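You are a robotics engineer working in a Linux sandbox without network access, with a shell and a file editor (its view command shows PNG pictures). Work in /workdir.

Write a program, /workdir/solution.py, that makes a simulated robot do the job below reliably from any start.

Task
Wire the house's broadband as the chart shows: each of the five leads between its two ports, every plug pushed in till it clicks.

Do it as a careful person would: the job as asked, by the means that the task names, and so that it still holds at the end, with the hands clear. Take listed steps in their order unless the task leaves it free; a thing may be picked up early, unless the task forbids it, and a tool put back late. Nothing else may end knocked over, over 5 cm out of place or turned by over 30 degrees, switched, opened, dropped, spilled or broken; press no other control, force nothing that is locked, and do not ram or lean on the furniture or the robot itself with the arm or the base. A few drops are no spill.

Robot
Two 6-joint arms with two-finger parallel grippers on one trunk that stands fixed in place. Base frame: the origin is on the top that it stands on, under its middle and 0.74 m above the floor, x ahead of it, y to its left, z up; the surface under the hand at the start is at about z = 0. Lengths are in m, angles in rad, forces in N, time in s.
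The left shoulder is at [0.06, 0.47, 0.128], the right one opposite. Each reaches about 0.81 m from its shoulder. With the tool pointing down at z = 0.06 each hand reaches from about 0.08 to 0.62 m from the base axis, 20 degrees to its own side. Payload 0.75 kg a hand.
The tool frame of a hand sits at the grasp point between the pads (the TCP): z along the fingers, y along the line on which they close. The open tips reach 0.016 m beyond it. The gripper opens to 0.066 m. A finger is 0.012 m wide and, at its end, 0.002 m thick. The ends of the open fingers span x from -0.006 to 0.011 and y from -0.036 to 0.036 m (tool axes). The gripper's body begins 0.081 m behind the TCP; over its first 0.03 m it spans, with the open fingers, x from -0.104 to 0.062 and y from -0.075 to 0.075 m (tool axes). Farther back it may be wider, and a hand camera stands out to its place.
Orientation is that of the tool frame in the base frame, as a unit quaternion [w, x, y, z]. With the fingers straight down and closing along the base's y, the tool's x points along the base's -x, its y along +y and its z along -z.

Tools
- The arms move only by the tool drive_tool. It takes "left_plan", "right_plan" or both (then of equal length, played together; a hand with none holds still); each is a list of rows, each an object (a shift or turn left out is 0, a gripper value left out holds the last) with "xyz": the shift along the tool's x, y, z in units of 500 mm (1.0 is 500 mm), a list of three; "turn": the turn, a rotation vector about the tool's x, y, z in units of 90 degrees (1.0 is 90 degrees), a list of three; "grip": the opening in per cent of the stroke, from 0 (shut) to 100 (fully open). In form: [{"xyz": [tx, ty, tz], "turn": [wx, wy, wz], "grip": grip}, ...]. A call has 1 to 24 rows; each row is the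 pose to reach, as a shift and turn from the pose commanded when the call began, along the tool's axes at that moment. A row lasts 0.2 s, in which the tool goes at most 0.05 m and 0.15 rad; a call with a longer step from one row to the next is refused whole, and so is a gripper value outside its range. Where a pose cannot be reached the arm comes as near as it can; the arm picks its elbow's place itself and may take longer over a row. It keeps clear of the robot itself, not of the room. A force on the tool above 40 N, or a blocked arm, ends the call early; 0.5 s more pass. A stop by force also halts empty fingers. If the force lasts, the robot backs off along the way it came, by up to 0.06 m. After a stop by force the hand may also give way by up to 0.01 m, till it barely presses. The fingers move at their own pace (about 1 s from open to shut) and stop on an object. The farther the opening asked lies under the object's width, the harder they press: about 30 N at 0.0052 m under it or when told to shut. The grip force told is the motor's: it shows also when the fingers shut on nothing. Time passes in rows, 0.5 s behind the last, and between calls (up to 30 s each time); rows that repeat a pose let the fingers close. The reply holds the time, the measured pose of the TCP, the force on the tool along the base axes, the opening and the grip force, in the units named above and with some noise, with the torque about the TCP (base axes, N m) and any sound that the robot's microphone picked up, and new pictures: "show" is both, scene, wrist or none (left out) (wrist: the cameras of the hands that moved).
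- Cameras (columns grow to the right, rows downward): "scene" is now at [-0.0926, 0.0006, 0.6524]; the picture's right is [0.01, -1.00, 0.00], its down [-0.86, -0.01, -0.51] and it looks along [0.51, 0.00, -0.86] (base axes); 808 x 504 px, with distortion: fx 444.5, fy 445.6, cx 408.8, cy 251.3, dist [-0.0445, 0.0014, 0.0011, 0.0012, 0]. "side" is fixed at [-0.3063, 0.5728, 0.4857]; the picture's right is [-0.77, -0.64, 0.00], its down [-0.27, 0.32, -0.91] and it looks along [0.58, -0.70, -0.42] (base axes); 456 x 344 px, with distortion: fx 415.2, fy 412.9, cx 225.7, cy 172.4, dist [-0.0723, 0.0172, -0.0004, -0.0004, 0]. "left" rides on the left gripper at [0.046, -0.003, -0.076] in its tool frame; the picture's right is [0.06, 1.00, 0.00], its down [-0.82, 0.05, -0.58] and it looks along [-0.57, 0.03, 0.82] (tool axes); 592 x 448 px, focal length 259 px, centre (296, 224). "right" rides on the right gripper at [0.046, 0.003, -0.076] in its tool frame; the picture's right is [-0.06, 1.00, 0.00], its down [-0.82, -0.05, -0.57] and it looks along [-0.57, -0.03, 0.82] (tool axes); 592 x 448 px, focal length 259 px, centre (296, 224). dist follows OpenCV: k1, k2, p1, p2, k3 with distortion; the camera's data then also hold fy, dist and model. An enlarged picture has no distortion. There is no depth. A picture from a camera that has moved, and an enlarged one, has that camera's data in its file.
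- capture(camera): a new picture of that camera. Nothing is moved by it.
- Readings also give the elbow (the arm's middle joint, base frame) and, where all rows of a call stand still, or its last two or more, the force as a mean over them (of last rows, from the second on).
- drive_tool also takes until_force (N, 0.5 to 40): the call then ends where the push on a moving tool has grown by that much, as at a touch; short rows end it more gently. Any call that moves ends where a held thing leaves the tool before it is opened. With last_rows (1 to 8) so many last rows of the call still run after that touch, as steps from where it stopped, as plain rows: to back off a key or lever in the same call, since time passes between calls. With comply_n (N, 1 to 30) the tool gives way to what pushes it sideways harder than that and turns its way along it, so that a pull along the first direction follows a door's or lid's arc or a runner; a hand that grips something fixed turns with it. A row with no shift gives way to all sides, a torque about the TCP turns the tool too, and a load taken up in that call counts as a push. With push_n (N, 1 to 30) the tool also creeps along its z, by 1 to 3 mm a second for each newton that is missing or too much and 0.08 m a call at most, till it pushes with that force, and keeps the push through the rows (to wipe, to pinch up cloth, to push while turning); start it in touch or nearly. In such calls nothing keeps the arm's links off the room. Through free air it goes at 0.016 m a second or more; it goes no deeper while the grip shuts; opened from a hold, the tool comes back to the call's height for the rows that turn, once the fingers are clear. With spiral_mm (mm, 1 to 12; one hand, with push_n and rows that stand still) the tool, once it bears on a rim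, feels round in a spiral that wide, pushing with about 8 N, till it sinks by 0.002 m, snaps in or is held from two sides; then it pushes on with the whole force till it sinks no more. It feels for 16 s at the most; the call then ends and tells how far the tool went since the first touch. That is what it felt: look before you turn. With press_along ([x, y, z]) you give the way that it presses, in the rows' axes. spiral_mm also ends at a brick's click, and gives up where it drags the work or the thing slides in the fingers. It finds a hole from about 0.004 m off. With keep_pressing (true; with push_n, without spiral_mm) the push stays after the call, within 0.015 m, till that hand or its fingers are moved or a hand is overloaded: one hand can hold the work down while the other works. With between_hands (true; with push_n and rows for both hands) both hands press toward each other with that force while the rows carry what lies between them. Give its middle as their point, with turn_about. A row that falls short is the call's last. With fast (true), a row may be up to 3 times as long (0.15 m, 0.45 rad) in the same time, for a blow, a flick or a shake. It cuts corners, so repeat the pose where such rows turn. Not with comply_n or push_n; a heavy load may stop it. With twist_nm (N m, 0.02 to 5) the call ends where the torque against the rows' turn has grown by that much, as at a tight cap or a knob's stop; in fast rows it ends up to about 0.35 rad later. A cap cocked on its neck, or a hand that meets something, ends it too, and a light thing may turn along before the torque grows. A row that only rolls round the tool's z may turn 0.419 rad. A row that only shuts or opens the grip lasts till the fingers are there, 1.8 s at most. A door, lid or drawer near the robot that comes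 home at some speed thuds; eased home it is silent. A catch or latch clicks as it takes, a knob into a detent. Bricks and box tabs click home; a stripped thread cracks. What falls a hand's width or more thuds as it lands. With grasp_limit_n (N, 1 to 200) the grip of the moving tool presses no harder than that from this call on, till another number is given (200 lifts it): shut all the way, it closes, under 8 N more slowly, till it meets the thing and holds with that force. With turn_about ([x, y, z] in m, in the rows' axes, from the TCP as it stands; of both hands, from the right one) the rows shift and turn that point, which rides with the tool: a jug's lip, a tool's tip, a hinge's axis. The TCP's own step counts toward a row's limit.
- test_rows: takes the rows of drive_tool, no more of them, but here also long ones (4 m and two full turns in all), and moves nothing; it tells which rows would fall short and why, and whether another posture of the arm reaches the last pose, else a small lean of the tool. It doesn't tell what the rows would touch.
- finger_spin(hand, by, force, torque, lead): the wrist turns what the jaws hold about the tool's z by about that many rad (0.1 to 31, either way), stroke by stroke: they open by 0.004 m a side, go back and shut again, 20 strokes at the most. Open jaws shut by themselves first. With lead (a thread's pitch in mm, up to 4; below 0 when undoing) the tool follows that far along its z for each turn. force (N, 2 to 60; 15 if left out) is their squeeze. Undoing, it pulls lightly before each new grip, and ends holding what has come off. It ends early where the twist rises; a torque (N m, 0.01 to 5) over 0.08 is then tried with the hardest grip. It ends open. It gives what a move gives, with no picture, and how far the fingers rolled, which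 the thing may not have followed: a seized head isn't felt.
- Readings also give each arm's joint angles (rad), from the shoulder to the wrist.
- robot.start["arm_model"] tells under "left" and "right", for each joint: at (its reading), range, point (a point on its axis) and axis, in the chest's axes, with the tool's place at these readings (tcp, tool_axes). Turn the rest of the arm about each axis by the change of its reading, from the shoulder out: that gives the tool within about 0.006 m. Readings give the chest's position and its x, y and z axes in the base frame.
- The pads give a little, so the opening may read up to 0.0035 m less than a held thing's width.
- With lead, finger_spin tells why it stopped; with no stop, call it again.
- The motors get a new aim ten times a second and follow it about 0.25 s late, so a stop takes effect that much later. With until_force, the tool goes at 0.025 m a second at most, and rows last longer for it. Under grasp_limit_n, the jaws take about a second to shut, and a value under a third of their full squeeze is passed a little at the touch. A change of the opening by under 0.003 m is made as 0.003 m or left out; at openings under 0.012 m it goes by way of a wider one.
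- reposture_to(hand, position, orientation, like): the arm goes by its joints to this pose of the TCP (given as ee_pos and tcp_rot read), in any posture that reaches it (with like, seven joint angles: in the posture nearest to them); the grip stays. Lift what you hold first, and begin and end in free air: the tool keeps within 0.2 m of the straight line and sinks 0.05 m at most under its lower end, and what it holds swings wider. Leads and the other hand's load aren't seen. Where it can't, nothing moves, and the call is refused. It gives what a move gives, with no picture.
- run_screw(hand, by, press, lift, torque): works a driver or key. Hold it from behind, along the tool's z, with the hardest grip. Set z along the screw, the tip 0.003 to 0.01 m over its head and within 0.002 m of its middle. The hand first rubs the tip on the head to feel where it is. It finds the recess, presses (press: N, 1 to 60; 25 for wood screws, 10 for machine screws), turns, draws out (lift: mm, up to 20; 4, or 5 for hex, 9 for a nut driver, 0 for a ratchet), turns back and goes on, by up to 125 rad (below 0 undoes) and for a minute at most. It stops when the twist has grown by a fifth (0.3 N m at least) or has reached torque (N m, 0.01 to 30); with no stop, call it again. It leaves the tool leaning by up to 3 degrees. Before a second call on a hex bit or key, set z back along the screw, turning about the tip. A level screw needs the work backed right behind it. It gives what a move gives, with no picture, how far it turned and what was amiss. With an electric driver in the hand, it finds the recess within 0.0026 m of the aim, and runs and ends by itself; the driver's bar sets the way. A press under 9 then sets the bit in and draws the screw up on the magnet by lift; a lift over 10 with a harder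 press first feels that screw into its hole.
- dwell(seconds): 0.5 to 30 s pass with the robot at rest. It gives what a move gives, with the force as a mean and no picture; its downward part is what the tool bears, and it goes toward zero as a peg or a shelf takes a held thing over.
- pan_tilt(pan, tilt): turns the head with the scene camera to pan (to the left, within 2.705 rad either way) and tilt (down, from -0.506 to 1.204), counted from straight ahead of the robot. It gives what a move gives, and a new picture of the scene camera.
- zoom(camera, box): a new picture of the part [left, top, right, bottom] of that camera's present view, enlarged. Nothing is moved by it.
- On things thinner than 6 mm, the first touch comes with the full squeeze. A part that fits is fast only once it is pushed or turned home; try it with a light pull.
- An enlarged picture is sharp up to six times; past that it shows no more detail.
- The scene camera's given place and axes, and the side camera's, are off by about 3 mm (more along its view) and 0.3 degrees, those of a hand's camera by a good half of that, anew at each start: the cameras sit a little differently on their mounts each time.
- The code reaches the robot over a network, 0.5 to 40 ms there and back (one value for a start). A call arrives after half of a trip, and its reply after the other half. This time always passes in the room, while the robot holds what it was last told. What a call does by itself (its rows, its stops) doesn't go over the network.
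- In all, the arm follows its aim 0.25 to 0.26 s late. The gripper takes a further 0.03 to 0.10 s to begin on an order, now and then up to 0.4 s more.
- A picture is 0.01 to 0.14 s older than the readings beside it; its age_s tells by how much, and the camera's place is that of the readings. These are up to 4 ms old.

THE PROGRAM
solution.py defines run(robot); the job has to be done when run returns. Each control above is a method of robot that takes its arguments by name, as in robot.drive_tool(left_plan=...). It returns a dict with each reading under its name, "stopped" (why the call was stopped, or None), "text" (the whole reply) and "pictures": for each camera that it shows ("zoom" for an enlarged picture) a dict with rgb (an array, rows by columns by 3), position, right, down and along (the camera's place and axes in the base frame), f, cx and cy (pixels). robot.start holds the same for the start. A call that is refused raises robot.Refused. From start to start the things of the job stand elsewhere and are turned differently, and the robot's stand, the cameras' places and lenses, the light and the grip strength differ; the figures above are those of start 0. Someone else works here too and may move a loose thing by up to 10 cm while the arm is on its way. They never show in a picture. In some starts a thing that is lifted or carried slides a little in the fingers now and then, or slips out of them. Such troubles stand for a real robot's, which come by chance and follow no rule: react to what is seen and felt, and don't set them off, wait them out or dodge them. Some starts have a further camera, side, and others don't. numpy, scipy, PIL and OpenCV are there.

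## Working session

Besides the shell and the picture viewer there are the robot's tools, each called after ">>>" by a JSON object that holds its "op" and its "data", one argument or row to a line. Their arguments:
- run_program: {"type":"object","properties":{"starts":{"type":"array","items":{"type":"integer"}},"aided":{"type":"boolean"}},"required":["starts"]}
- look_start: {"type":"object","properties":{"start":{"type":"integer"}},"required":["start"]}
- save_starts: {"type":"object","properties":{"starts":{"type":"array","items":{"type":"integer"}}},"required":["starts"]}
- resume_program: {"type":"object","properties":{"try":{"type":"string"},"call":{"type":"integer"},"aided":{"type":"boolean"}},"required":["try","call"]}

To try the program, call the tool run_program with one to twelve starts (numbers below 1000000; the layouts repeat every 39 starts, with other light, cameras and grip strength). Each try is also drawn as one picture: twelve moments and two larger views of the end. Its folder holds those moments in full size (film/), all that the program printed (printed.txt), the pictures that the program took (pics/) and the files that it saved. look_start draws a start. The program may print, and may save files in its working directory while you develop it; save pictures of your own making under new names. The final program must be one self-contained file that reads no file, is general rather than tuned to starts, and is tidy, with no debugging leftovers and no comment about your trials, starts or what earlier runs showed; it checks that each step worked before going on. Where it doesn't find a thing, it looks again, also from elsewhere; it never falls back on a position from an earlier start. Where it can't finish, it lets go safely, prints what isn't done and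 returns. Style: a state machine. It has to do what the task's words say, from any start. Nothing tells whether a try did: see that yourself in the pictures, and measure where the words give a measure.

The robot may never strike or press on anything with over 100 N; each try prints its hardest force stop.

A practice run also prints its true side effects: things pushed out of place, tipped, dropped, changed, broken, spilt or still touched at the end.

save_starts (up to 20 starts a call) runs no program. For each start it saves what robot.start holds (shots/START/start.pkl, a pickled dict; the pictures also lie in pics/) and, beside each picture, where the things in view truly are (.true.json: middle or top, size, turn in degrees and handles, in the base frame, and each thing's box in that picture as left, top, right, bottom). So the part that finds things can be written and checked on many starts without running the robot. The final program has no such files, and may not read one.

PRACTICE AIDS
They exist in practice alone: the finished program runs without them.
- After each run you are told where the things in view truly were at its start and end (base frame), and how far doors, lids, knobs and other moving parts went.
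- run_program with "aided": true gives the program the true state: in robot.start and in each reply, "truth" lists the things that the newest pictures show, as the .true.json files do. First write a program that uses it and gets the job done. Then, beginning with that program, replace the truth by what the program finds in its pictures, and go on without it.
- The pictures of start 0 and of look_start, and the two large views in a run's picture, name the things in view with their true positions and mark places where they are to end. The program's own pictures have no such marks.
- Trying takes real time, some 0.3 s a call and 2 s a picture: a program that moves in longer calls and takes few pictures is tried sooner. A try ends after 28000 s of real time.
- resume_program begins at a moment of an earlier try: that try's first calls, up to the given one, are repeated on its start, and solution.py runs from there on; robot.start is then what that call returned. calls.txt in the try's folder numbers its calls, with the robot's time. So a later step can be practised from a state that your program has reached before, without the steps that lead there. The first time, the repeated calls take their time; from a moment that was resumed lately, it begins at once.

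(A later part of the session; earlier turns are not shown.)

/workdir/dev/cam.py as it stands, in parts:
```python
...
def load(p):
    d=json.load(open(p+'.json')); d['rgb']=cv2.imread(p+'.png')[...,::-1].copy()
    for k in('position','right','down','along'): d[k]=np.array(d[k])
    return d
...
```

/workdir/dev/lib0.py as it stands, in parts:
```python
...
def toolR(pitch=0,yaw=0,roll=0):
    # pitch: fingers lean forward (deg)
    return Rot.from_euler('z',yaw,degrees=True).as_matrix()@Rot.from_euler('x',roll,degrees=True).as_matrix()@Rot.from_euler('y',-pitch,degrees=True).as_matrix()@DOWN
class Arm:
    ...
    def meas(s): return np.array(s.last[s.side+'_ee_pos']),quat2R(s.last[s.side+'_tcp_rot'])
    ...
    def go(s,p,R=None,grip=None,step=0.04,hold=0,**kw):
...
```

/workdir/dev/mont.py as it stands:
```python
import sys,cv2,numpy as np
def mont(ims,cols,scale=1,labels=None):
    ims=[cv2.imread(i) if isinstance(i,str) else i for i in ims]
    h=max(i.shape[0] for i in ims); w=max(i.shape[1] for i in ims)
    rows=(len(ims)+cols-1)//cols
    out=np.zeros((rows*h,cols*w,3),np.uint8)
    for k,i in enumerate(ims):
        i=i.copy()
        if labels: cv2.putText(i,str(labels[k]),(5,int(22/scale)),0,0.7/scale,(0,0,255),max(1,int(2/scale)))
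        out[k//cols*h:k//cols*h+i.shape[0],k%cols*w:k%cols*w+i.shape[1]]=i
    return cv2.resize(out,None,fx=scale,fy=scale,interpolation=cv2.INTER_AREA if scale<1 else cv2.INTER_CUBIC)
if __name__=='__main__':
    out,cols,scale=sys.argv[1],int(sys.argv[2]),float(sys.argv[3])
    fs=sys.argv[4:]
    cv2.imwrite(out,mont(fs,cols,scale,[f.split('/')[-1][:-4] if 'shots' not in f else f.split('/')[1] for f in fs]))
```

View /workdir/dev/v/a.png

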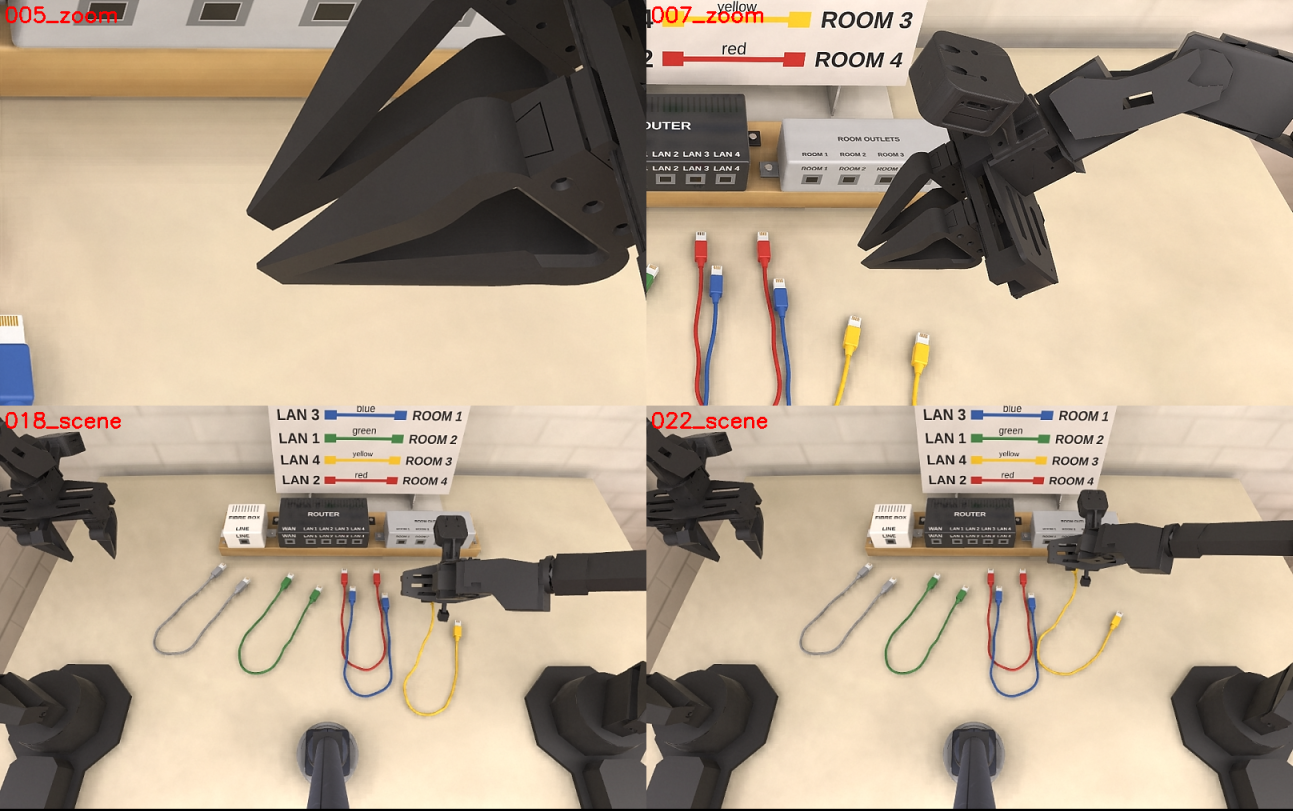

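View /workdir/dev/v/b.png

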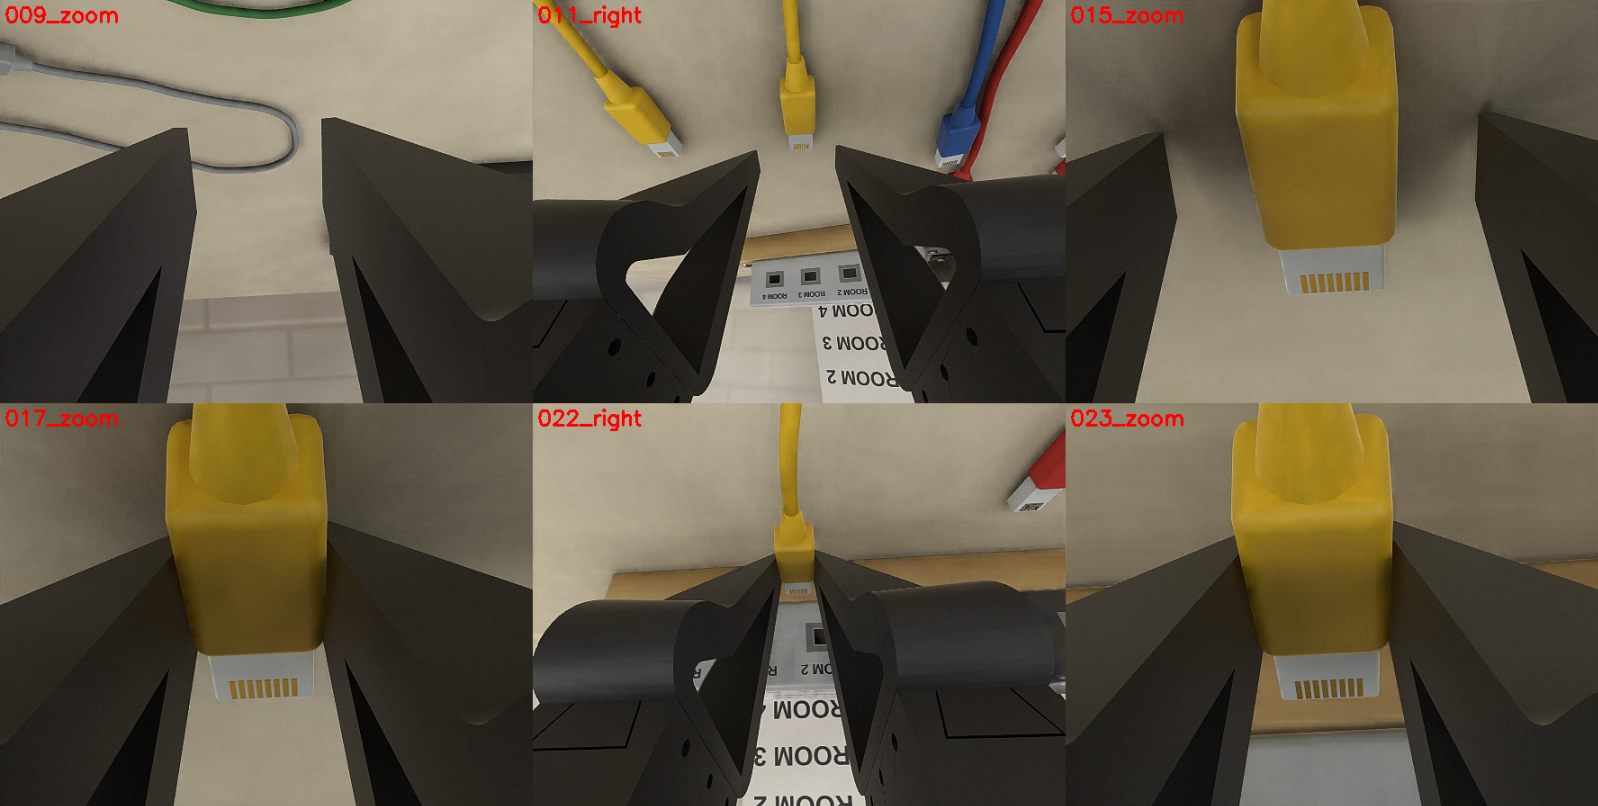

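```bash
cd /workdir; cat dev/lib0.py > solution.py; cat >> solution.py <<'E'
def run(robot):
    R=Arm(robot,'right')
    P0=np.array([0.39,-0.21,0.05])
    R.go(P0,toolR(30,0),hold=2)
    print('steps')
    for ax in (1,2,0):
        for d in (1,2,3,4,5,6,8,6,4,2,0,-2,-4,-6,-8,-4,0):
            p=P0.copy(); p[ax]+=d/1000
            R.go(p)
    print('dither')
    for amp,per in ((6,2),(6,2),(10,2),(10,2),(6,4),(6,4),(3,2),(3,2)):
        R.go(P0+np.random.uniform(-.02,.02,3))
        R.go(P0)
        rows=[]
        n=20
        for k in range(n):
            a=amp/1000*(1-k/n)
            ph=2*np.pi*k/per
            d=a*np.array([np.cos(ph),np.cos(ph),np.cos(ph)]) if per==2 else a*np.array([np.cos(ph),np.sin(ph),np.cos(ph)])
            rows.append({'xyz':list(R.R.T@d/0.5)})
        rows.append({'xyz':[0,0,0]})
        R.last=robot.drive_tool(right_plan=rows)
        print('  dither',amp,per,np.round((R.meas()[0]-P0)*1000,1),R.last['time_s'])
    def zoomat(p,half=67):
        c=robot.capture(camera='scene')['pictures']['scene']
        d=np.array(p)-c['position']; z=d@c['along']
        u=c['cx']+c['f']*(d@c['right'])/z; v=c['cy']+c['f']*(d@c['down'])/z
        robot.zoom(camera='scene',box=[u-half,v-half*.62,u+half,v+half*.62])
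    R.go([0.25,-0.15,0.25],toolR(30,0))
    for a in ((50,90,0),(80,90,0),(110,110,0),(100,130,-40)):
        R.go([0.15,-0.05,0.38],toolR(*a),hold=2)
        m,Rm=R.meas(); zoomat(m+Rm[:,2]*0.012)
    Rb=R.R
    for a in (60,120,170):
        R.go([0.15,-0.05,0.38],toolR(90,90)@Rot.from_euler('z',a,degrees=True).as_matrix(),hold=2)
        m,Rm=R.meas(); zoomat(m+Rm[:,2]*0.012)
E
```

```text
(no output)
```

>>> {"op": "resume_program", "data": {
  "try": "runs/004_start0",
  "call": 20
}}

```text
start 0: the program ran to its end; ended at 129 s after 98 calls; force stops 0; side effects: nb yellow lead a is still touched; nb yellow lead is still touched; picture: runs/005_start0/film.png
truly, at the start (base frame, m): grey lead middle [0.264, 0.288, 0.003]; grey plug middle [0.388, 0.25, 0.006], turned -123.0 degrees; grey plug middle [0.349, 0.19, 0.006], turned -123.0 degrees; blue lead middle [0.191, -0.079, 0.004]; blue plug middle [0.323, -0.053, 0.006], turned -94.0 degrees; blue plug middle [0.306, -0.123, 0.006], turned -90.0 degrees; green lead middle [0.232, 0.116, 0.003]; green plug middle [0.359, 0.091, 0.006], turned -117.0 degrees; green plug middle [0.326, 0.027, 0.006], turned -117.0 degrees; yellow lead middle [0.129, -0.194, 0.003]; yellow plug middle [0.258, -0.195, 0.006], turned -106.0 degrees; yellow plug middle [0.238, -0.264, 0.006], turned -107.0 degrees; red lead middle [0.246, -0.072, 0.003]; red plug middle [0.37, -0.037, 0.006], turned -91.0 degrees; red plug middle [0.37, -0.109, 0.006], turned -91.0 degrees; wiring chart middle [0.642, -0.084, 0.173], turned -90.0 degrees
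truly, at the end (base frame, m): grey lead middle [0.264, 0.288, 0.003]; grey plug middle [0.388, 0.25, 0.006], turned -123.0 degrees; grey plug middle [0.349, 0.19, 0.006], turned -123.0 degrees; blue lead middle [0.191, -0.078, 0.004]; blue plug middle [0.323, -0.053, 0.006], turned -94.0 degrees; blue plug middle [0.306, -0.122, 0.006], turned -91.0 degrees; green lead middle [0.232, 0.116, 0.003]; green plug middle [0.359, 0.091, 0.006], turned -117.0 degrees; green plug middle [0.326, 0.027, 0.006], turned -117.0 degrees; yellow lead middle [0.106, -0.113, 0.264]; yellow plug middle [0.154, -0.041, 0.387], turned 180.0 degrees; yellow plug middle [0.1, -0.097, 0.043], turned -98.0 degrees; red lead middle [0.246, -0.072, 0.003]; red plug middle [0.37, -0.037, 0.006], turned -91.0 degrees; red plug middle [0.37, -0.109, 0.006], turned -91.0 degrees

right go [ 0.3951 -0.2198  0.0566] err [ 4.1  4.7 -4.1] rot [0.02 0.45 0.36] F [3.9, 3.2, -1.8] w 0.0129 None t 71.5
right go [ 0.39 -0.21  0.05] err [3.4 3.3 3.1] rot [ 1.   -0.02  0.27] F [-1.3, -1.6, 1.0] w 0.0129 None t 72.3
  dither 10 2 [ 2.9  1.4 -1.4] 77.0
right go [ 0.4056 -0.1982  0.042 ] err [ 1.2 -0.2  0.4] rot [0.3 0.2 0.2] F [-3.0, -3.1, 0.7] w 0.0129 None t 77.7
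right go [ 0.39 -0.21  0.05] err [ 5.3  3.3 -4.5] rot [0.05 0.45 0.25] F [3.1, 4.9, -3.7] w 0.0129 None t 78.5
  dither 10 2 [ 2.5  3.5 -3.9] 83.2
right go [ 0.3806 -0.2146  0.0624] err [ 5.   4.  -4.5] rot [0.11 0.45 0.03] F [3.0, 2.9, -2.8] w 0.0129 None t 83.9
right go [ 0.39 -0.21  0.05] err [1.  1.6 1.3] rot [0.19 0.45 0.17] F [-1.8, -2.1, 0.1] w 0.0129 None t 84.7
  dither 6 4 [ 4.   2.5 -0.6] 89.4
right go [ 0.4052 -0.2151  0.0585] err [ 1.8  2.1 -2.3] rot [0.05 0.45 0.25] F [-1.8, -1.0, -1.7] w 0.0129 None t 90.2
right go [ 0.39 -0.21  0.05] err [5.6 3.3 1.4] rot [ 0.39  0.34 -0.13] F [1.8, 2.3, 0.6] w 0.0129 None t 90.9
  dither 6 4 [ 1.8  2.8 -1.5] 95.6
right go [ 0.3789 -0.2087  0.067 ] err [ 4.7  3.4 -4.3] rot [0.19 0.45 0.17] F [2.9, 3.7, -2.0] w 0.0129 None t 96.4
right go [ 0.39 -0.21  0.05] err [2.2 2.5 4.1] rot [ 0.72 -0.02 -0.04] F [0.3, 0.2, 2.0] w 0.0129 None t 97.1
  dither 3 2 [2.6 2.7 1.5] 101.8
right go [ 0.3796 -0.2162  0.0568] err [ 2.8  2.  -5.6] rot [0.22 0.57 0.06] F [3.9, 2.8, -1.9] w 0.0129 None t 102.6
right go [ 0.39 -0.21  0.05] err [ 0.   0.3 -0.2] rot [ 0.28  0.34 -0.16] F [-2.7, -2.0, 0.9] w 0.0129 None t 103.3
  dither 3 2 [3.2 3.4 2.1] 108.0
right go [ 0.25 -0.15  0.25] err [ 3.2  1.2 -8.5] rot [-0.81  0.09  0.38] F [0.7, 1.2, -2.2] w 0.0129 None t 110.0
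right go [ 0.15 -0.05  0.38] err [ 0.3 -1.6 -0.6] rot [-0.13 -0.51 -0.06] F [-1.7, -2.8, -3.8] w 0.0129 None t 113.5
right go [ 0.15 -0.05  0.38] err [ 1.5  3.5 -2.5] rot [-0.44 -0.41  0.61] F [2.0, 3.8, 2.1] w 0.0129 None t 115.5
right go [ 0.15 -0.05  0.38] err [ 0.5 -0.5  2.6] rot [ 0.02 -0.76  0.21] F [-0.3, 0.5, 1.5] w 0.0129 None t 117.5
right go [ 0.15 -0.05  0.38] err [ 0.5 -1.6 -0.2] rot [0.16 0.06 0.05] F [-2.4, -1.9, -1.5] w 0.0129 None t 119.8
right go [ 0.15 -0.05  0.38] err [ 3.6  1.7 -8.1] rot [-0.65  0.26  0.24] F [0.6, 0.4, -3.6] w 0.0129 None t 123.8
right go [ 0.15 -0.05  0.38] err [ 3.7  0.8 -5.5] rot [-0.39  0.18  0.1 ] F [0.8, 1.6, -0.9] w 0.0129 None t 126.6
right go [ 0.15 -0.05  0.38] err [ 3.3  1.  -5.1] rot [-0.3  -0.49  0.15] F [0.2, 1.9, -0.1] w 0.0129 None t 129.0
```

```bash
cd /workdir; grep -n "" runs/005_start0/printed.txt | sed -n 1,62p | cut -c1-150 | sed 's/w 0.0129 None//; s/right go//'; P=runs/005_start0/pics;  python3 dev/mont.py dev/v/a.png 3 0.75 $(ls $P/*zoom.png | tail -7)
```

```text
1: [ 0.39 -0.21  0.05] err [1.  0.6 0. ] rot [0.41 0.09 0.23] F [-1.7, -1.5, 1.8]  t 20.8
2:steps
3: [ 0.39  -0.209  0.05 ] err [ 1.3 -0.1  0.1] rot [0.41 0.09 0.23] F [-2.4, -1.6, 0.8]  t 21.5
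4: [ 0.39  -0.208  0.05 ] err [ 1.5 -0.2  1. ] rot [0.55 0.09 0.15] F [-2.0, -2.7, -0.3]  t 22.2
5: [ 0.39  -0.207  0.05 ] err [3.  1.  1.4] rot [ 0.69 -0.02  0.07] F [-2.7, -3.5, -0.8]  t 23.0
6: [ 0.39  -0.206  0.05 ] err [3.3 0.7 0.8] rot [ 0.66 -0.02  0.18] F [-2.9, -3.0, 0.7]  t 23.7
7: [ 0.39  -0.205  0.05 ] err [2.6 0.6 1. ] rot [ 0.63 -0.02  0.29] F [-2.6, -2.9, 0.0]  t 24.5
8: [ 0.39  -0.204  0.05 ] err [2.1 0.8 0.6] rot [ 0.77 -0.02  0.21] F [-1.9, -3.6, 0.9]  t 25.2
9: [ 0.39  -0.202  0.05 ] err [ 2.   0.9 -0.3] rot [0.66 0.09 0.18] F [-2.4, -4.0, -0.2]  t 25.9
10: [ 0.39  -0.204  0.05 ] err [ 2.   2.9 -0.3] rot [0.66 0.09 0.18] F [-0.5, -0.8, 0.7]  t 26.7
11: [ 0.39  -0.206  0.05 ] err [ 2.3  4.1 -0.3] rot [0.69 0.09 0.07] F [0.7, 1.7, 0.4]  t 27.4
12: [ 0.39  -0.208  0.05 ] err [ 2.   3.8 -2. ] rot [0.47 0.2  0.01] F [1.9, 2.3, -1.0]  t 28.1
13: [ 0.39 -0.21  0.05] err [ 2.4  4.2 -2.5] rot [ 0.36  0.34 -0.02] F [1.5, 2.3, -0.4]  t 28.9
14: [ 0.39  -0.212  0.05 ] err [ 2.1  4.1 -4.4] rot [ 0.25  0.45 -0.05] F [2.3, 2.5, -1.0]  t 29.6
15: [ 0.39  -0.214  0.05 ] err [ 1.6  3.8 -5.6] rot [0.11 0.57 0.03] F [3.4, 3.9, -2.1]  t 30.4
16: [ 0.39  -0.216  0.05 ] err [ 1.   4.  -5.5] rot [0.11 0.68 0.03] F [3.5, 3.8, -1.6]  t 31.1
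17: [ 0.39  -0.218  0.05 ] err [ 1.9  3.5 -5.1] rot [0.11 0.57 0.03] F [1.9, 4.0, -1.4]  t 31.8
18: [ 0.39  -0.214  0.05 ] err [ 0.9  0.7 -5.3] rot [0.02 0.57 0.36] F [-1.0, -0.5, -1.7]  t 32.6
19: [ 0.39 -0.21  0.05] err [ 1.3  0.1 -2.7] rot [0.35 0.34 0.45] F [-0.5, -1.9, -1.5]  t 33.3
20: [ 0.39  -0.21   0.051] err [ 2.3  1.1 -1.9] rot [0.44 0.34 0.12] F [-1.4, -2.9, -1.6]  t 34.0
21: [ 0.39  -0.21   0.052] err [ 2.3  1.3 -2.8] rot [0.38 0.34 0.34] F [-1.5, -2.1, -1.7]  t 34.8
22: [ 0.39  -0.21   0.053] err [ 2.   0.8 -4. ] rot [0.3  0.45 0.2 ] F [-0.4, -1.4, -1.7]  t 35.5
23: [ 0.39  -0.21   0.054] err [ 1.6  1.  -5. ] rot [0.19 0.45 0.17] F [-0.2, -1.0, -2.2]  t 36.2
24: [ 0.39  -0.21   0.055] err [ 1.3  0.7 -6.2] rot [0.08 0.45 0.14] F [0.3, 0.1, -3.2]  t 37.0
25: [ 0.39  -0.21   0.056] err [ 1.2  0.6 -7.2] rot [0.08 0.45 0.14] F [0.2, 0.4, -2.1]  t 37.7
26: [ 0.39  -0.21   0.058] err [ 1.   0.3 -8.7] rot [-0.17  0.82  0.19] F [0.7, -0.3, -4.2]  t 38.5
27: [ 0.39  -0.21   0.056] err [ 1.   0.3 -6.7] rot [-0.14  0.82  0.08] F [1.0, 0.9, -2.5]  t 39.2
28: [ 0.39  -0.21   0.054] err [ 1.5  0.7 -4.4] rot [-0.06  0.57  0.22] F [0.4, 0.1, -1.7]  t 39.9
29: [ 0.39  -0.21   0.052] err [ 2.3  1.5 -1.9] rot [0.19 0.34 0.17] F [-0.1, 0.0, 0.2]  t 40.7
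30: [ 0.39 -0.21  0.05] err [2.8 2.2 0.5] rot [0.44 0.2  0.12] F [-1.0, -0.6, 0.7]  t 41.4
31: [ 0.39  -0.21   0.048] err [3.8 3.3 3.2] rot [ 0.8  -0.13  0.1 ] F [-0.7, -0.3, 1.4]  t 42.1
32: [ 0.39  -0.21   0.046] err [4.2 3.8 4.6] rot [ 0.92 -0.16  0.13] F [0.1, -0.1, 1.9]  t 42.9
33: [ 0.39  -0.21   0.044] err [4.3 3.7 5.3] rot [ 0.92 -0.27  0.13] F [-0.6, 0.6, 1.9]  t 43.6
34: [ 0.39  -0.21   0.042] err [4.6 4.1 4.2] rot [ 0.89 -0.16  0.24] F [-0.4, -0.4, 1.7]  t 44.4
35: [ 0.39  -0.21   0.046] err [4.4 4.1 0. ] rot [ 0.74 -0.13  0.32] F [0.9, 1.4, -0.7]  t 45.1
36: [ 0.39 -0.21  0.05] err [ 2.4  2.4 -5.1] rot [0.13 0.45 0.39] F [0.5, 0.5, -2.6]  t 45.8
37: [ 0.391 -0.21   0.05 ] err [ 1.4  2.4 -5.2] rot [0.13 0.45 0.39] F [0.5, 0.5, -2.2]  t 46.6
38: [ 0.392 -0.21   0.05 ] err [ 0.8  2.5 -4.7] rot [0.13 0.45 0.39] F [-0.5, -0.9, -2.3]  t 47.3
39: [ 0.393 -0.21   0.05 ] err [ 0.1  2.5 -4.5] rot [0.1  0.45 0.5 ] F [-1.0, -1.1, -2.3]  t 48.0
40: [ 0.394 -0.21   0.05 ] err [ 0.1  2.3 -4. ] rot [0.13 0.45 0.39] F [-1.1, -1.7, -2.5]  t 48.8
41: [ 0.395 -0.21   0.05 ] err [ 0.9  3.3 -2.3] rot [0.35 0.34 0.45] F [-2.0, -1.3, -2.0]  t 49.5
42: [ 0.396 -0.21   0.05 ] err [ 1.4  3.5 -1. ] rot [0.49 0.2  0.37] F [-2.2, -2.1, -0.8]  t 50.2
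43: [ 0.398 -0.21   0.05 ] err [ 0.4  2.2 -1. ] rot [0.41 0.2  0.23] F [-2.9, -2.9, -0.4]  t 51.0
44: [ 0.396 -0.21   0.05 ] err [ 2.4  2.2 -1. ] rot [0.41 0.2  0.23] F [0.1, -1.2, 0.0]  t 51.7
45: [ 0.394 -0.21   0.05 ] err [ 4.4  2.2 -1. ] rot [0.41 0.2  0.23] F [0.9, 1.1, -0.6]  t 52.5
46: [ 0.392 -0.21   0.05 ] err [ 5.   4.4 -0.9] rot [0.66 0.2  0.18] F [1.7, 1.9, -1.0]  t 53.2
47: [ 0.39 -0.21  0.05] err [ 4.7  4.8 -2. ] rot [0.55 0.34 0.15] F [2.6, 2.6, -1.0]  t 53.9
48: [ 0.388 -0.21   0.05 ] err [ 5.2  3.6 -3.5] rot [0.33 0.45 0.09] F [2.7, 3.2, -1.6]  t 54.7
49: [ 0.386 -0.21   0.05 ] err [ 4.7  3.1 -4.2] rot [0.33 0.57 0.09] F [3.5, 2.8, -3.6]  t 55.4
50: [ 0.384 -0.21   0.05 ] err [ 5.   3.8 -4.8] rot [0.22 0.45 0.06] F [4.0, 2.7, -2.4]  t 56.1
51: [ 0.382 -0.21   0.05 ] err [ 4.4  3.5 -4.2] rot [0.22 0.45 0.06] F [3.2, 3.4, -2.2]  t 56.9
52: [ 0.386 -0.21   0.05 ] err [ 0.6  2.5 -4.4] rot [0.02 0.57 0.36] F [0.2, 1.3, -3.4]  t 57.6
53: [ 0.39 -0.21  0.05] err [ 0.8  1.6 -2.2] rot [0.13 0.45 0.39] F [-1.6, -0.9, -2.0]  t 58.4
54:dither
55: [ 0.3847 -0.2116  0.0341] err [4.8 2.8 5.8] rot [ 0.97 -0.27 -0.09] F [0.3, 0.2, 2.2]  t 59.1
56: [ 0.39 -0.21  0.05] err [ 0.6  0.7 -7.2] rot [-0.04  0.68  0.58] F [0.7, 0.0, -4.7]  t 59.8
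57:  dither 6 2 [ 3.1  1.3 -4.5] 64.6
58: [ 0.3809 -0.2083  0.0611] err [ 5.1  2.2 -4.4] rot [0.38 0.34 0.34] F [3.1, 3.2, -2.4]  t 65.3
59: [ 0.39 -0.21  0.05] err [0.6 0.9 1.3] rot [0.33 0.34 0.09] F [-3.2, -2.9, 0.7]  t 66.0
60:  dither 6 2 [3.4 3.4 1.4] 70.8
61: [ 0.3951 -0.2198  0.0566] err [ 4.1  4.7 -4.1] rot [0.02 0.45 0.36] F [3.9, 3.2, -1.8]  t 71.5
62: [ 0.39 -0.21  0.05] err [3.4 3.3 3.1] rot [ 1.   -0.02  0.27] F [-1.3, -1.6, 1.0]  t 72.3
```

View /workdir/dev/v/a.png

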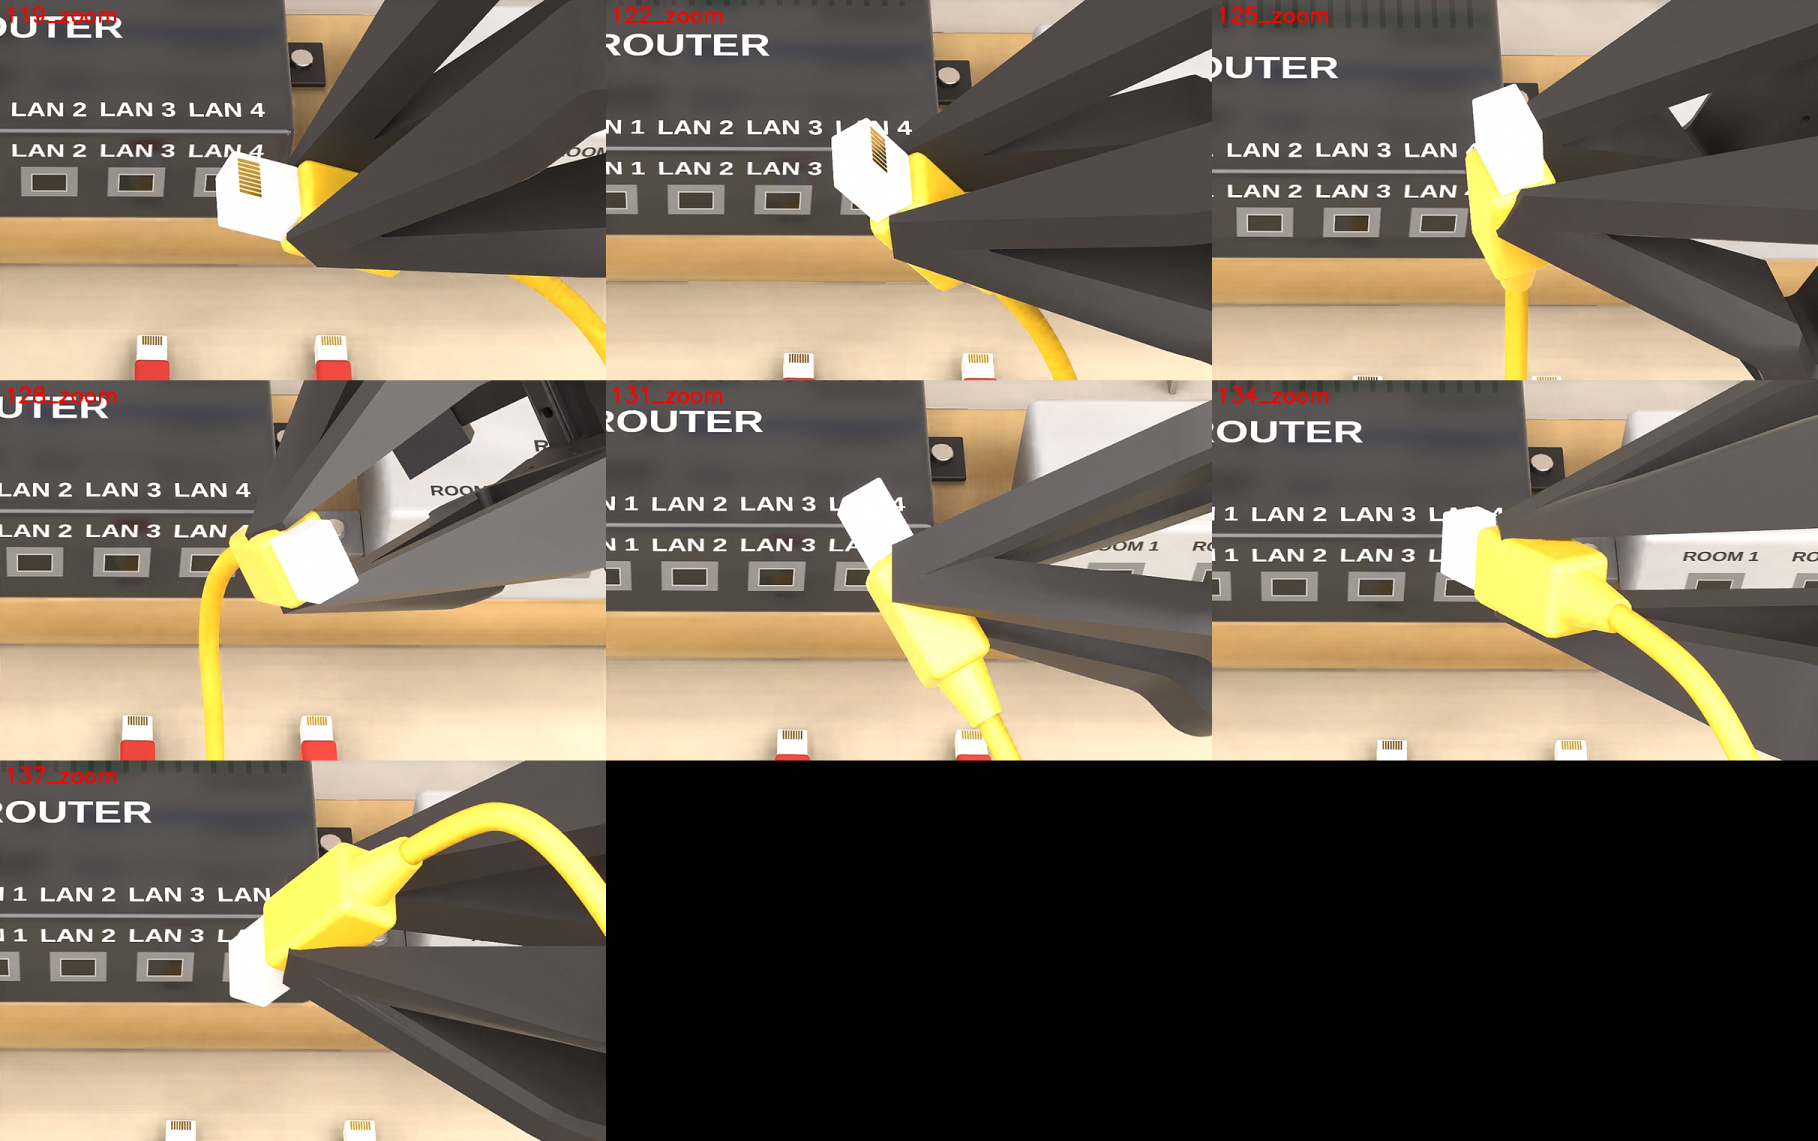

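```bash
cd /workdir; cat dev/lib0.py > solution.py; cat >> solution.py <<'E'
def run(robot):
    rng=np.random.default_rng(0)
    log=[]
    L=Arm(robot,'left'); R=Arm(robot,'right')
    def go(A,p,Rm,**kw):
        r=A.go(p,Rm,**kw)
        log.append((A.side,np.array(p),Rm,{k:v for k,v in r.items() if k not in('pictures',)}))
    L.go([0.25,0.36,0.25],toolR(0)); R.go([0.25,-0.36,0.25],toolR(0))
    robot.pan_tilt(pan=0,tilt=0.9)
    for A,poses in ((R,[(0.39,-0.25,0.07),(0.39,-0.0,0.07)]),(L,[(0.39,0.2,0.07),(0.39,0.02,0.07)])):
        for P0 in poses:
            P0=np.array(P0); d=np.zeros(3); w=np.zeros(3)
            go(A,P0,toolR(25))
            for k in range(50):
                s=rng.choice([0.002,0.005,0.012])
                d=0.85*d+rng.normal(0,s,3); w=0.85*w+rng.normal(0,s*2,3)
                d=np.clip(d,-.025,.02)
                go(A,P0+d,Rot.from_rotvec(w).as_matrix()@toolR(25))
        ys=(-0.27,-0.2,-0.03,0.02) if A is R else (0.19,0.14,0.07,0.0)
        for y in ys:
            for (x,z,pi,ya) in ((0.41,0.05,25,0),(0.36,0.10,15,10),(0.40,0.045,35,-10)):
                go(A,(x,y,z),toolR(pi,ya),hold=1,show='wrist')
                robot.zoom(camera=A.side,box=[148,190,444,414])
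        A.go([0.25,0.36 if A is L else -0.36,0.25],toolR(0))
    pickle.dump((robot.start['arm_model'],log),open('log.pkl','wb'))
E
```

```text
(no output)
```

>>> {"op": "run_program", "data": {
  "starts": [0,6]
}}

```text
start 0: the program ran to its end; ended at 203 s after 257 calls; force stops 0; side effects: none; picture: runs/006_start0/film.png
truly, at the start (base frame, m): grey lead middle [0.264, 0.288, 0.003]; grey plug middle [0.388, 0.25, 0.006], turned -123.0 degrees; grey plug middle [0.349, 0.19, 0.006], turned -123.0 degrees; blue lead middle [0.191, -0.079, 0.004]; blue plug middle [0.323, -0.053, 0.006], turned -94.0 degrees; blue plug middle [0.306, -0.123, 0.006], turned -90.0 degrees; green lead middle [0.232, 0.116, 0.003]; green plug middle [0.359, 0.091, 0.006], turned -117.0 degrees; green plug middle [0.326, 0.027, 0.006], turned -117.0 degrees; yellow lead middle [0.129, -0.194, 0.003]; yellow plug middle [0.258, -0.195, 0.006], turned -106.0 degrees; yellow plug middle [0.238, -0.264, 0.006], turned -107.0 degrees; red lead middle [0.246, -0.072, 0.003]; red plug middle [0.37, -0.037, 0.006], turned -91.0 degrees; red plug middle [0.37, -0.109, 0.006], turned -91.0 degrees; wiring chart middle [0.642, -0.084, 0.173], turned -90.0 degrees
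truly, at the end (base frame, m): grey lead middle [0.264, 0.288, 0.003]; grey plug middle [0.388, 0.25, 0.006], turned -123.0 degrees; grey plug middle [0.349, 0.19, 0.006], turned -123.0 degrees; blue lead middle [0.191, -0.079, 0.004]; blue plug middle [0.323, -0.053, 0.006], turned -94.0 degrees; blue plug middle [0.306, -0.123, 0.006], turned -90.0 degrees; green lead middle [0.232, 0.116, 0.003]; green plug middle [0.359, 0.091, 0.006], turned -117.0 degrees; green plug middle [0.326, 0.027, 0.006], turned -117.0 degrees; yellow lead middle [0.129, -0.194, 0.003]; yellow plug middle [0.258, -0.195, 0.006], turned -106.0 degrees; yellow plug middle [0.238, -0.264, 0.006], turned -107.0 degrees; red lead middle [0.246, -0.072, 0.003]; red plug middle [0.37, -0.037, 0.006], turned -91.0 degrees; red plug middle [0.37, -0.109, 0.006], turned -91.0 degrees
 None t 176.9
left go [0.4034 0.0185 0.0728] err [ 2.5 -0.9 -3. ] rot [0.   0.14 0.09] F [1.0, -2.6, -0.1] w 0.066 None t 177.7
left go [0.4035 0.0172 0.0757] err [ 0.   1.6 -3. ] rot [0.4  0.43 0.35] F [-1.9, 4.6, -0.9] w 0.066 None t 178.4
left go [0.3968 0.0216 0.071 ] err [ 1.   0.  -9.8] rot [0.79 0.57 0.56] F [4.4, -7.3, -0.2] w 0.066 None t 179.1
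left go [ 0.4023 -0.0022  0.0618] err [-2.4 -0.3  1.3] rot [-0.2   0.51  0.4 ] F [-2.7, 6.9, -1.2] w 0.066 None t 179.9
left go [0.4084 0.0047 0.0517] err [ 0.8 -0.2  3.3] rot [-0.14  0.04  0.36] F [-3.4, 7.0, 0.1] w 0.066 None t 180.6
left go [0.41   0.01   0.0585] err [-0.9 -3.7 -4.3] rot [ 0.12  0.52 -0.27] F [3.4, -5.8, -0.4] w 0.066 None t 181.3
left go [0.41   0.0109 0.0546] err [ 0.4 -0.2 -8.9] rot [1.04 0.6  0.19] F [4.3, -9.3, -1.2] w 0.066 None t 182.1
left go [0.4083 0.0139 0.0584] err [ 0.6  0.1 -9.8] rot [0.73 0.46 0.12] F [4.0, -6.4, -2.3] w 0.066 None t 183.0
left go [0.4015 0.0265 0.0568] err [-1.  -1.5 -9.1] rot [ 0.73  0.71 -0.43] F [3.8, -7.8, -1.1] w 0.066 None t 183.8
left go [0.41 0.19 0.05] err [-1.3 -2.2 -6.2] rot [-0.07  0.87  0.34] F [4.7, -4.6, -1.2] w 0.066 None t 185.5
left go [0.36 0.19 0.1 ] err [-4.6  1.3 -7.8] rot [0.45 0.73 0.14] F [-0.4, 0.6, -3.1] w 0.066 None t 186.7
left go [0.4   0.19  0.045] err [-2.  -4.7  5.5] rot [-0.95 -0.33  0.32] F [0.5, -0.8, 2.5] w 0.066 None t 188.2
left go [0.41 0.14 0.05] err [-4.9  0.1  1.3] rot [-0.27 -0.07  0.17] F [-2.6, 3.9, -0.2] w 0.066 None t 189.4
left go [0.36 0.14 0.1 ] err [-3.5  3.3 -6.7] rot [ 0.6   0.87 -0.19] F [0.1, 0.2, -3.3] w 0.066 None t 190.6
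left go [0.4   0.14  0.045] err [-2.7 -3.8  8.2] rot [-1.24 -0.31  0.11] F [0.0, -1.5, 1.5] w 0.066 None t 192.2
left go [0.41 0.07 0.05] err [-1.9 -2.7  1.9] rot [-0.47 -0.07  0.01] F [-3.8, 5.5, 0.1] w 0.066 None t 193.4
left go [0.36 0.07 0.1 ] err [ -3.6  -1.4 -10.7] rot [ 1.18  0.92 -0.23] F [0.5, -1.6, -3.1] w 0.066 None t 194.5
left go [0.4   0.07  0.045] err [-1.4 -1.5 -2. ] rot [0.14 0.55 0.17] F [2.5, -4.0, -0.6] w 0.066 None t 196.1
left go [0.41 0.   0.05] err [1.2 2.3 1.6] rot [-0.02 -0.07  0.11] F [-4.0, 7.4, -1.1] w 0.066 None t 197.3
left go [0.36 0.   0.1 ] err [ -0.3  -1.1 -16.1] rot [1.4  0.7  0.03] F [-0.5, -0.1, -2.9] w 0.066 None t 198.5
left go [0.4   0.    0.045] err [ -2.5  -0.8 -10.7] rot [0.97 0.85 0.3 ] F [4.2, -8.2, -2.4] w 0.066 None t 200.1
left go [0.25 0.36 0.25] err [-3.2  0.9 -7.2] rot [-0.57  0.23 -0.11] F [1.5, -0.5, -1.3] w 0.066 None t 203.0

start 6: the program ran to its end; ended at 196 s after 257 calls; force stops 0; side effects: none; picture: runs/006_start6/film.png
truly, at the start (base frame, m): grey lead middle [0.308, 0.316, 0.003]; grey plug middle [0.438, 0.311, 0.006], turned -108.0 degrees; grey plug middle [0.415, 0.243, 0.006], turned -108.0 degrees; blue lead middle [0.182, -0.04, 0.003]; blue plug middle [0.309, -0.012, 0.006], turned -91.0 degrees; blue plug middle [0.304, -0.083, 0.006], turned -94.0 degrees; green lead middle [0.273, 0.157, 0.003]; green plug middle [0.403, 0.2, 0.006], turned -81.0 degrees; green plug middle [0.39, 0.13, 0.006], turned -83.0 degrees; yellow lead middle [0.19, -0.246, 0.003]; yellow plug middle [0.314, -0.209, 0.006], turned -89.0 degrees; yellow plug middle [0.315, -0.281, 0.006], turned -89.0 degrees; red lead middle [0.242, 0.041, 0.003]; red plug middle [0.346, 0.07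, 0.006], turned -100.0 degrees; red plug middle [0.383, -0.001, 0.006], turned -99.0 degrees; wiring chart middle [0.7, -0.005, 0.173], turned -90.0 degrees
truly, at the end (base frame, m): grey lead middle [0.308, 0.316, 0.003]; grey plug middle [0.438, 0.311, 0.006], turned -108.0 degrees; grey plug middle [0.415, 0.243, 0.006], turned -108.0 degrees; blue lead middle [0.182, -0.04, 0.003]; blue plug middle [0.309, -0.012, 0.006], turned -91.0 degrees; blue plug middle [0.304, -0.083, 0.006], turned -94.0 degrees; green lead middle [0.273, 0.157, 0.003]; green plug middle [0.403, 0.2, 0.006], turned -81.0 degrees; green plug middle [0.39, 0.13, 0.006], turned -83.0 degrees; yellow lead middle [0.19, -0.246, 0.003]; yellow plug middle [0.314, -0.209, 0.006], turned -89.0 degrees; yellow plug middle [0.315, -0.281, 0.006], turned -89.0 degrees; red lead middle [0.242, 0.041, 0.003]; red plug middle [0.346, 0.07, 0.006], turned -100.0 degrees; red plug middle [0.383, -0.001, 0.006], turned -99.0 degrees
0728] err [  0.3   0.9 -10.2] rot [ 1.01  0.49 -0.14] F [0.5, -0.5, -2.1] w 0.0659 None t 171.6
left go [0.4035 0.0172 0.0757] err [-1.4  1.3 -9.2] rot [ 0.84  0.53 -0.02] F [-1.2, 1.6, -3.0] w 0.0659 None t 172.3
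left go [0.3968 0.0216 0.071 ] err [ 1.7 -0.7 -9.7] rot [1.2  0.21 0.3 ] F [4.6, -7.0, -0.9] w 0.0659 None t 173.0
left go [ 0.4023 -0.0022  0.0618] err [-0.9 -0.2  2.4] rot [-0.18  0.18  0.3 ] F [-2.8, 5.9, -1.0] w 0.0659 None t 173.7
left go [0.4084 0.0047 0.0517] err [0.1 0.  3.7] rot [-0.02 -0.3   0.28] F [-3.3, 5.9, 0.4] w 0.0659 None t 174.4
left go [0.41   0.01   0.0585] err [-1.1 -3.7 -3.1] rot [ 0.11  0.16 -0.27] F [1.7, -3.6, -1.5] w 0.0659 None t 175.2
left go [0.41   0.0109 0.0546] err [ -0.7  -0.  -11.2] rot [1.17 0.45 0.1 ] F [4.1, -7.7, -0.8] w 0.0659 None t 175.9
left go [0.4083 0.0139 0.0584] err [ -0.8   1.2 -14.1] rot [ 1.39  0.68 -0.2 ] F [0.4, 0.3, -2.7] w 0.0659 None t 176.6
left go [0.4015 0.0265 0.0568] err [ 0.1 -1.9 -9.5] rot [ 1.06  0.46 -0.36] F [3.6, -7.1, -2.1] w 0.0659 None t 177.3
left go [0.41 0.19 0.05] err [ 3.1 -3.3 -5.7] rot [0.22 0.65 0.05] F [2.9, -3.7, -1.5] w 0.0659 None t 179.0
left go [0.36 0.19 0.1 ] err [-1.4  2.  -8.5] rot [ 0.87  0.54 -0.27] F [0.1, -0.7, -2.6] w 0.0659 None t 180.1
left go [0.4   0.19  0.045] err [-1.2 -2.1  4.7] rot [-0.67 -0.36 -0.19] F [-0.4, 0.0, 2.7] w 0.0659 None t 181.7
left go [0.41 0.14 0.05] err [-2.5  0.9  2. ] rot [-0.14  0.04  0.09] F [-2.5, 4.3, -0.2] w 0.0659 None t 182.8
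left go [0.36 0.14 0.1 ] err [ -2.1   1.3 -10.2] rot [ 0.94  0.9  -0.15] F [0.0, -0.1, -1.9] w 0.0659 None t 183.9
left go [0.4   0.14  0.045] err [ 0.2 -3.4  6.3] rot [-0.43 -0.23  0.25] F [0.7, -1.2, 2.4] w 0.0659 None t 185.5
left go [0.41 0.07 0.05] err [-1.6  0.   3.8] rot [0.   0.04 0.  ] F [-2.7, 5.4, -0.5] w 0.0659 None t 186.6
left go [0.36 0.07 0.1 ] err [-1.4  0.6 -8.7] rot [ 1.31  0.58 -0.1 ] F [1.1, 0.2, -4.2] w 0.0659 None t 187.7
left go [0.4   0.07  0.045] err [-1.9 -2.7 -0.8] rot [0.37 0.28 0.12] F [1.8, -4.4, -0.5] w 0.0659 None t 189.3
left go [0.41 0.   0.05] err [-2.5 -2.3  2.1] rot [ 0.17 -0.29  0.27] F [-3.7, 7.2, -0.7] w 0.0659 None t 190.4
left go [0.36 0.   0.1 ] err [ -4.2  -1.2 -15.2] rot [ 1.81  0.62 -0.38] F [1.1, -1.0, -2.6] w 0.0659 None t 191.5
left go [0.4   0.    0.045] err [ -2.   -0.7 -10.8] rot [1.13 0.58 0.11] F [3.7, -6.3, -2.1] w 0.0659 None t 193.1
left go [0.25 0.36 0.25] err [ 0.   2.7 -3.2] rot [-0.34  0.34 -0.23] F [-1.1, 0.3, -3.5] w 0.0659 None t 196.0
```

```bash
cd /workdir/dev; cat > kin.py <<'E'
import numpy as np
from scipy.spatial.transform import Rotation as Rot
J6=[0,1,3,4,5,6]
def quat2R(q): return Rot.from_quat([q[1],q[2],q[3],q[0]]).as_matrix()
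class Kin:
    def __init__(s,m,chest=(0,0,0.128)):
        s.at=np.array(m['at'])[J6]; s.pt=np.array(m['point'])[J6]+chest; s.ax=np.array(m['axis'])[J6]; s.ax/=np.linalg.norm(s.ax,axis=1)[:,None]
        s.tcp=np.array(m['tcp'])+chest; s.R=Rot.from_matrix(np.array(m['tool_axes']).T).as_matrix()
    def fk(s,q):
        R=np.eye(3);t=np.zeros(3);A=[];P=[]
        for j in range(6):
            A.append(R@s.ax[j]);P.append(R@s.pt[j]+t)
            Rj=Rot.from_rotvec(s.ax[j]*(q[j]-s.at[j])).as_matrix()
            t=t+R@(s.pt[j]-Rj@s.pt[j]);R=R@Rj
        p=R@s.tcp+t;A=np.array(A);P=np.array(P)
        return p,R@s.R,np.vstack([np.cross(A,p-P).T,A.T])
    def ik(s,p,R,q):
        q=np.array(q,float)
        for _ in range(20):
            p0,R0,J=s.fk(q)
            q+=np.linalg.solve(J,np.r_[p-p0,Rot.from_matrix(R@R0.T).as_rotvec()])
        return q
E
cat > an1.py <<'E'
from kin import *
import pickle,sys,cv2
np.set_printoptions(precision=2,suppress=True,linewidth=170)
plots=[]
for run in ('006_start0','006_start6'):
    am,log=pickle.load(open(f'../runs/{run}/log.pkl','rb'))
    for side in('right','left'):
        K=Kin(am[side]);E=[];T=[];FE=[];Q=[];QC=[]
        for s,p,R,r in log:
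            if s!=side: continue
            q=np.array(r[side+'_joint angles'])[J6]
            pm,Rm,J=K.fk(q)
            FE.append(np.r_[pm-r[side+'_ee_pos'],Rot.from_matrix(Rm@quat2R(r[side+'_tcp_rot']).T).as_rotvec()])
            qc=K.ik(p,R,q);E.append(qc-q);Q.append(q);QC.append(qc)
            T.append(J.T@np.r_[r[side+'_wrist_force'],r[side+'_wrist_torque']])
        E=np.array(E)*1000;T=np.array(T);FE=np.array(FE)*1000;Q=np.array(Q)*1000
        print(run,side,'fk err mean',FE.mean(0),'sd',FE.std(0))
        print('  lo',np.percentile(E,7,0),'hi',np.percentile(E,93,0))
        print('  k',[np.polyfit(E[:,j]/1000,T[:,j],1).round(2) for j in range(6)])
        dq=np.diff(Q,axis=0,prepend=Q[:1])
        row=[]
        for j in range(6):
            im=np.full((220,300,3),255,np.uint8)
            cv2.line(im,(0,110),(300,110),(200,200,200));cv2.line(im,(150,0),(150,220),(200,200,200))
            for y in(-20,-10,10,20): cv2.line(im,(0,110-4*y),(300,110-4*y),(230,230,230))
            for i in range(len(E)): cv2.circle(im,(int(150+np.clip(dq[i,j],-48,48)*3),int(110-E[i,j]*4)),2,(255,0,0) if i<51 else (0,0,255) if i<102 else (0,150,0),-1)
            row.append(im)
        plots.append(np.hstack(row))
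cv2.imwrite('v/a.png',np.vstack(plots))
E
python3 an1.py
```

```text
006_start0 right fk err mean [ 0.01 -0.08 -0.1  -0.21  0.11  0.07] sd [0.3  0.28 0.38 1.12 1.16 1.22]
  lo [ -5.12 -30.92 -13.13  -7.17 -11.3   -9.23] hi [ 4.09  9.38 13.52  8.47  9.01  5.14]
  k [array([-11.97,   0.03]), array([-9.65,  0.18]), array([-97.77,   0.01]), array([1.33, 0.03]), array([41.12,  0.03]), array([1.04, 0.01])]
006_start0 left fk err mean [ 0.03 -0.06  0.11 -0.02 -0.11 -0.16] sd [0.29 0.29 0.37 1.13 1.01 1.13]
  lo [ -5.42 -23.78 -16.11 -13.77 -12.44  -8.41] hi [ 4.44 12.07 16.37 -0.05  8.9   8.35]
  k [array([-10.64,   0.07]), array([-7.7 ,  0.18]), array([-93.35,  -0.04]), array([3.02, 0.03]), array([45.62, -0.1 ]), array([0.5, 0. ])]
006_start6 right fk err mean [ 0.03 -0.02 -0.07  0.13 -0.06  0.14] sd [0.28 0.27 0.33 1.17 1.12 1.06]
  lo [ -4.79 -25.87 -17.07 -13.98  -8.26  -7.68] hi [ 4.94 15.37  9.74  3.03 10.55  9.75]
  k [array([-7.32,  0.02]), array([-8.49,  0.18]), array([-88.12,  -0.23]), array([0.2 , 0.02]), array([27.95, -0.08]), array([0.28, 0.  ])]
006_start6 left fk err mean [ 0.   -0.06 -0.07  0.01  0.15  0.09] sd [0.28 0.28 0.35 1.1  1.01 1.21]
  lo [ -6.24 -27.41 -10.57 -11.11 -12.63  -8.43] hi [ 2.68  9.84 17.38  3.99  5.84  9.7 ]
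  k [array([-23.02,  -0.03]), array([-10.77,   0.16]), array([-86.12,   0.21]), array([2.13, 0.01]), array([28.74,  0.01]), array([0.96, 0.  ])]
```

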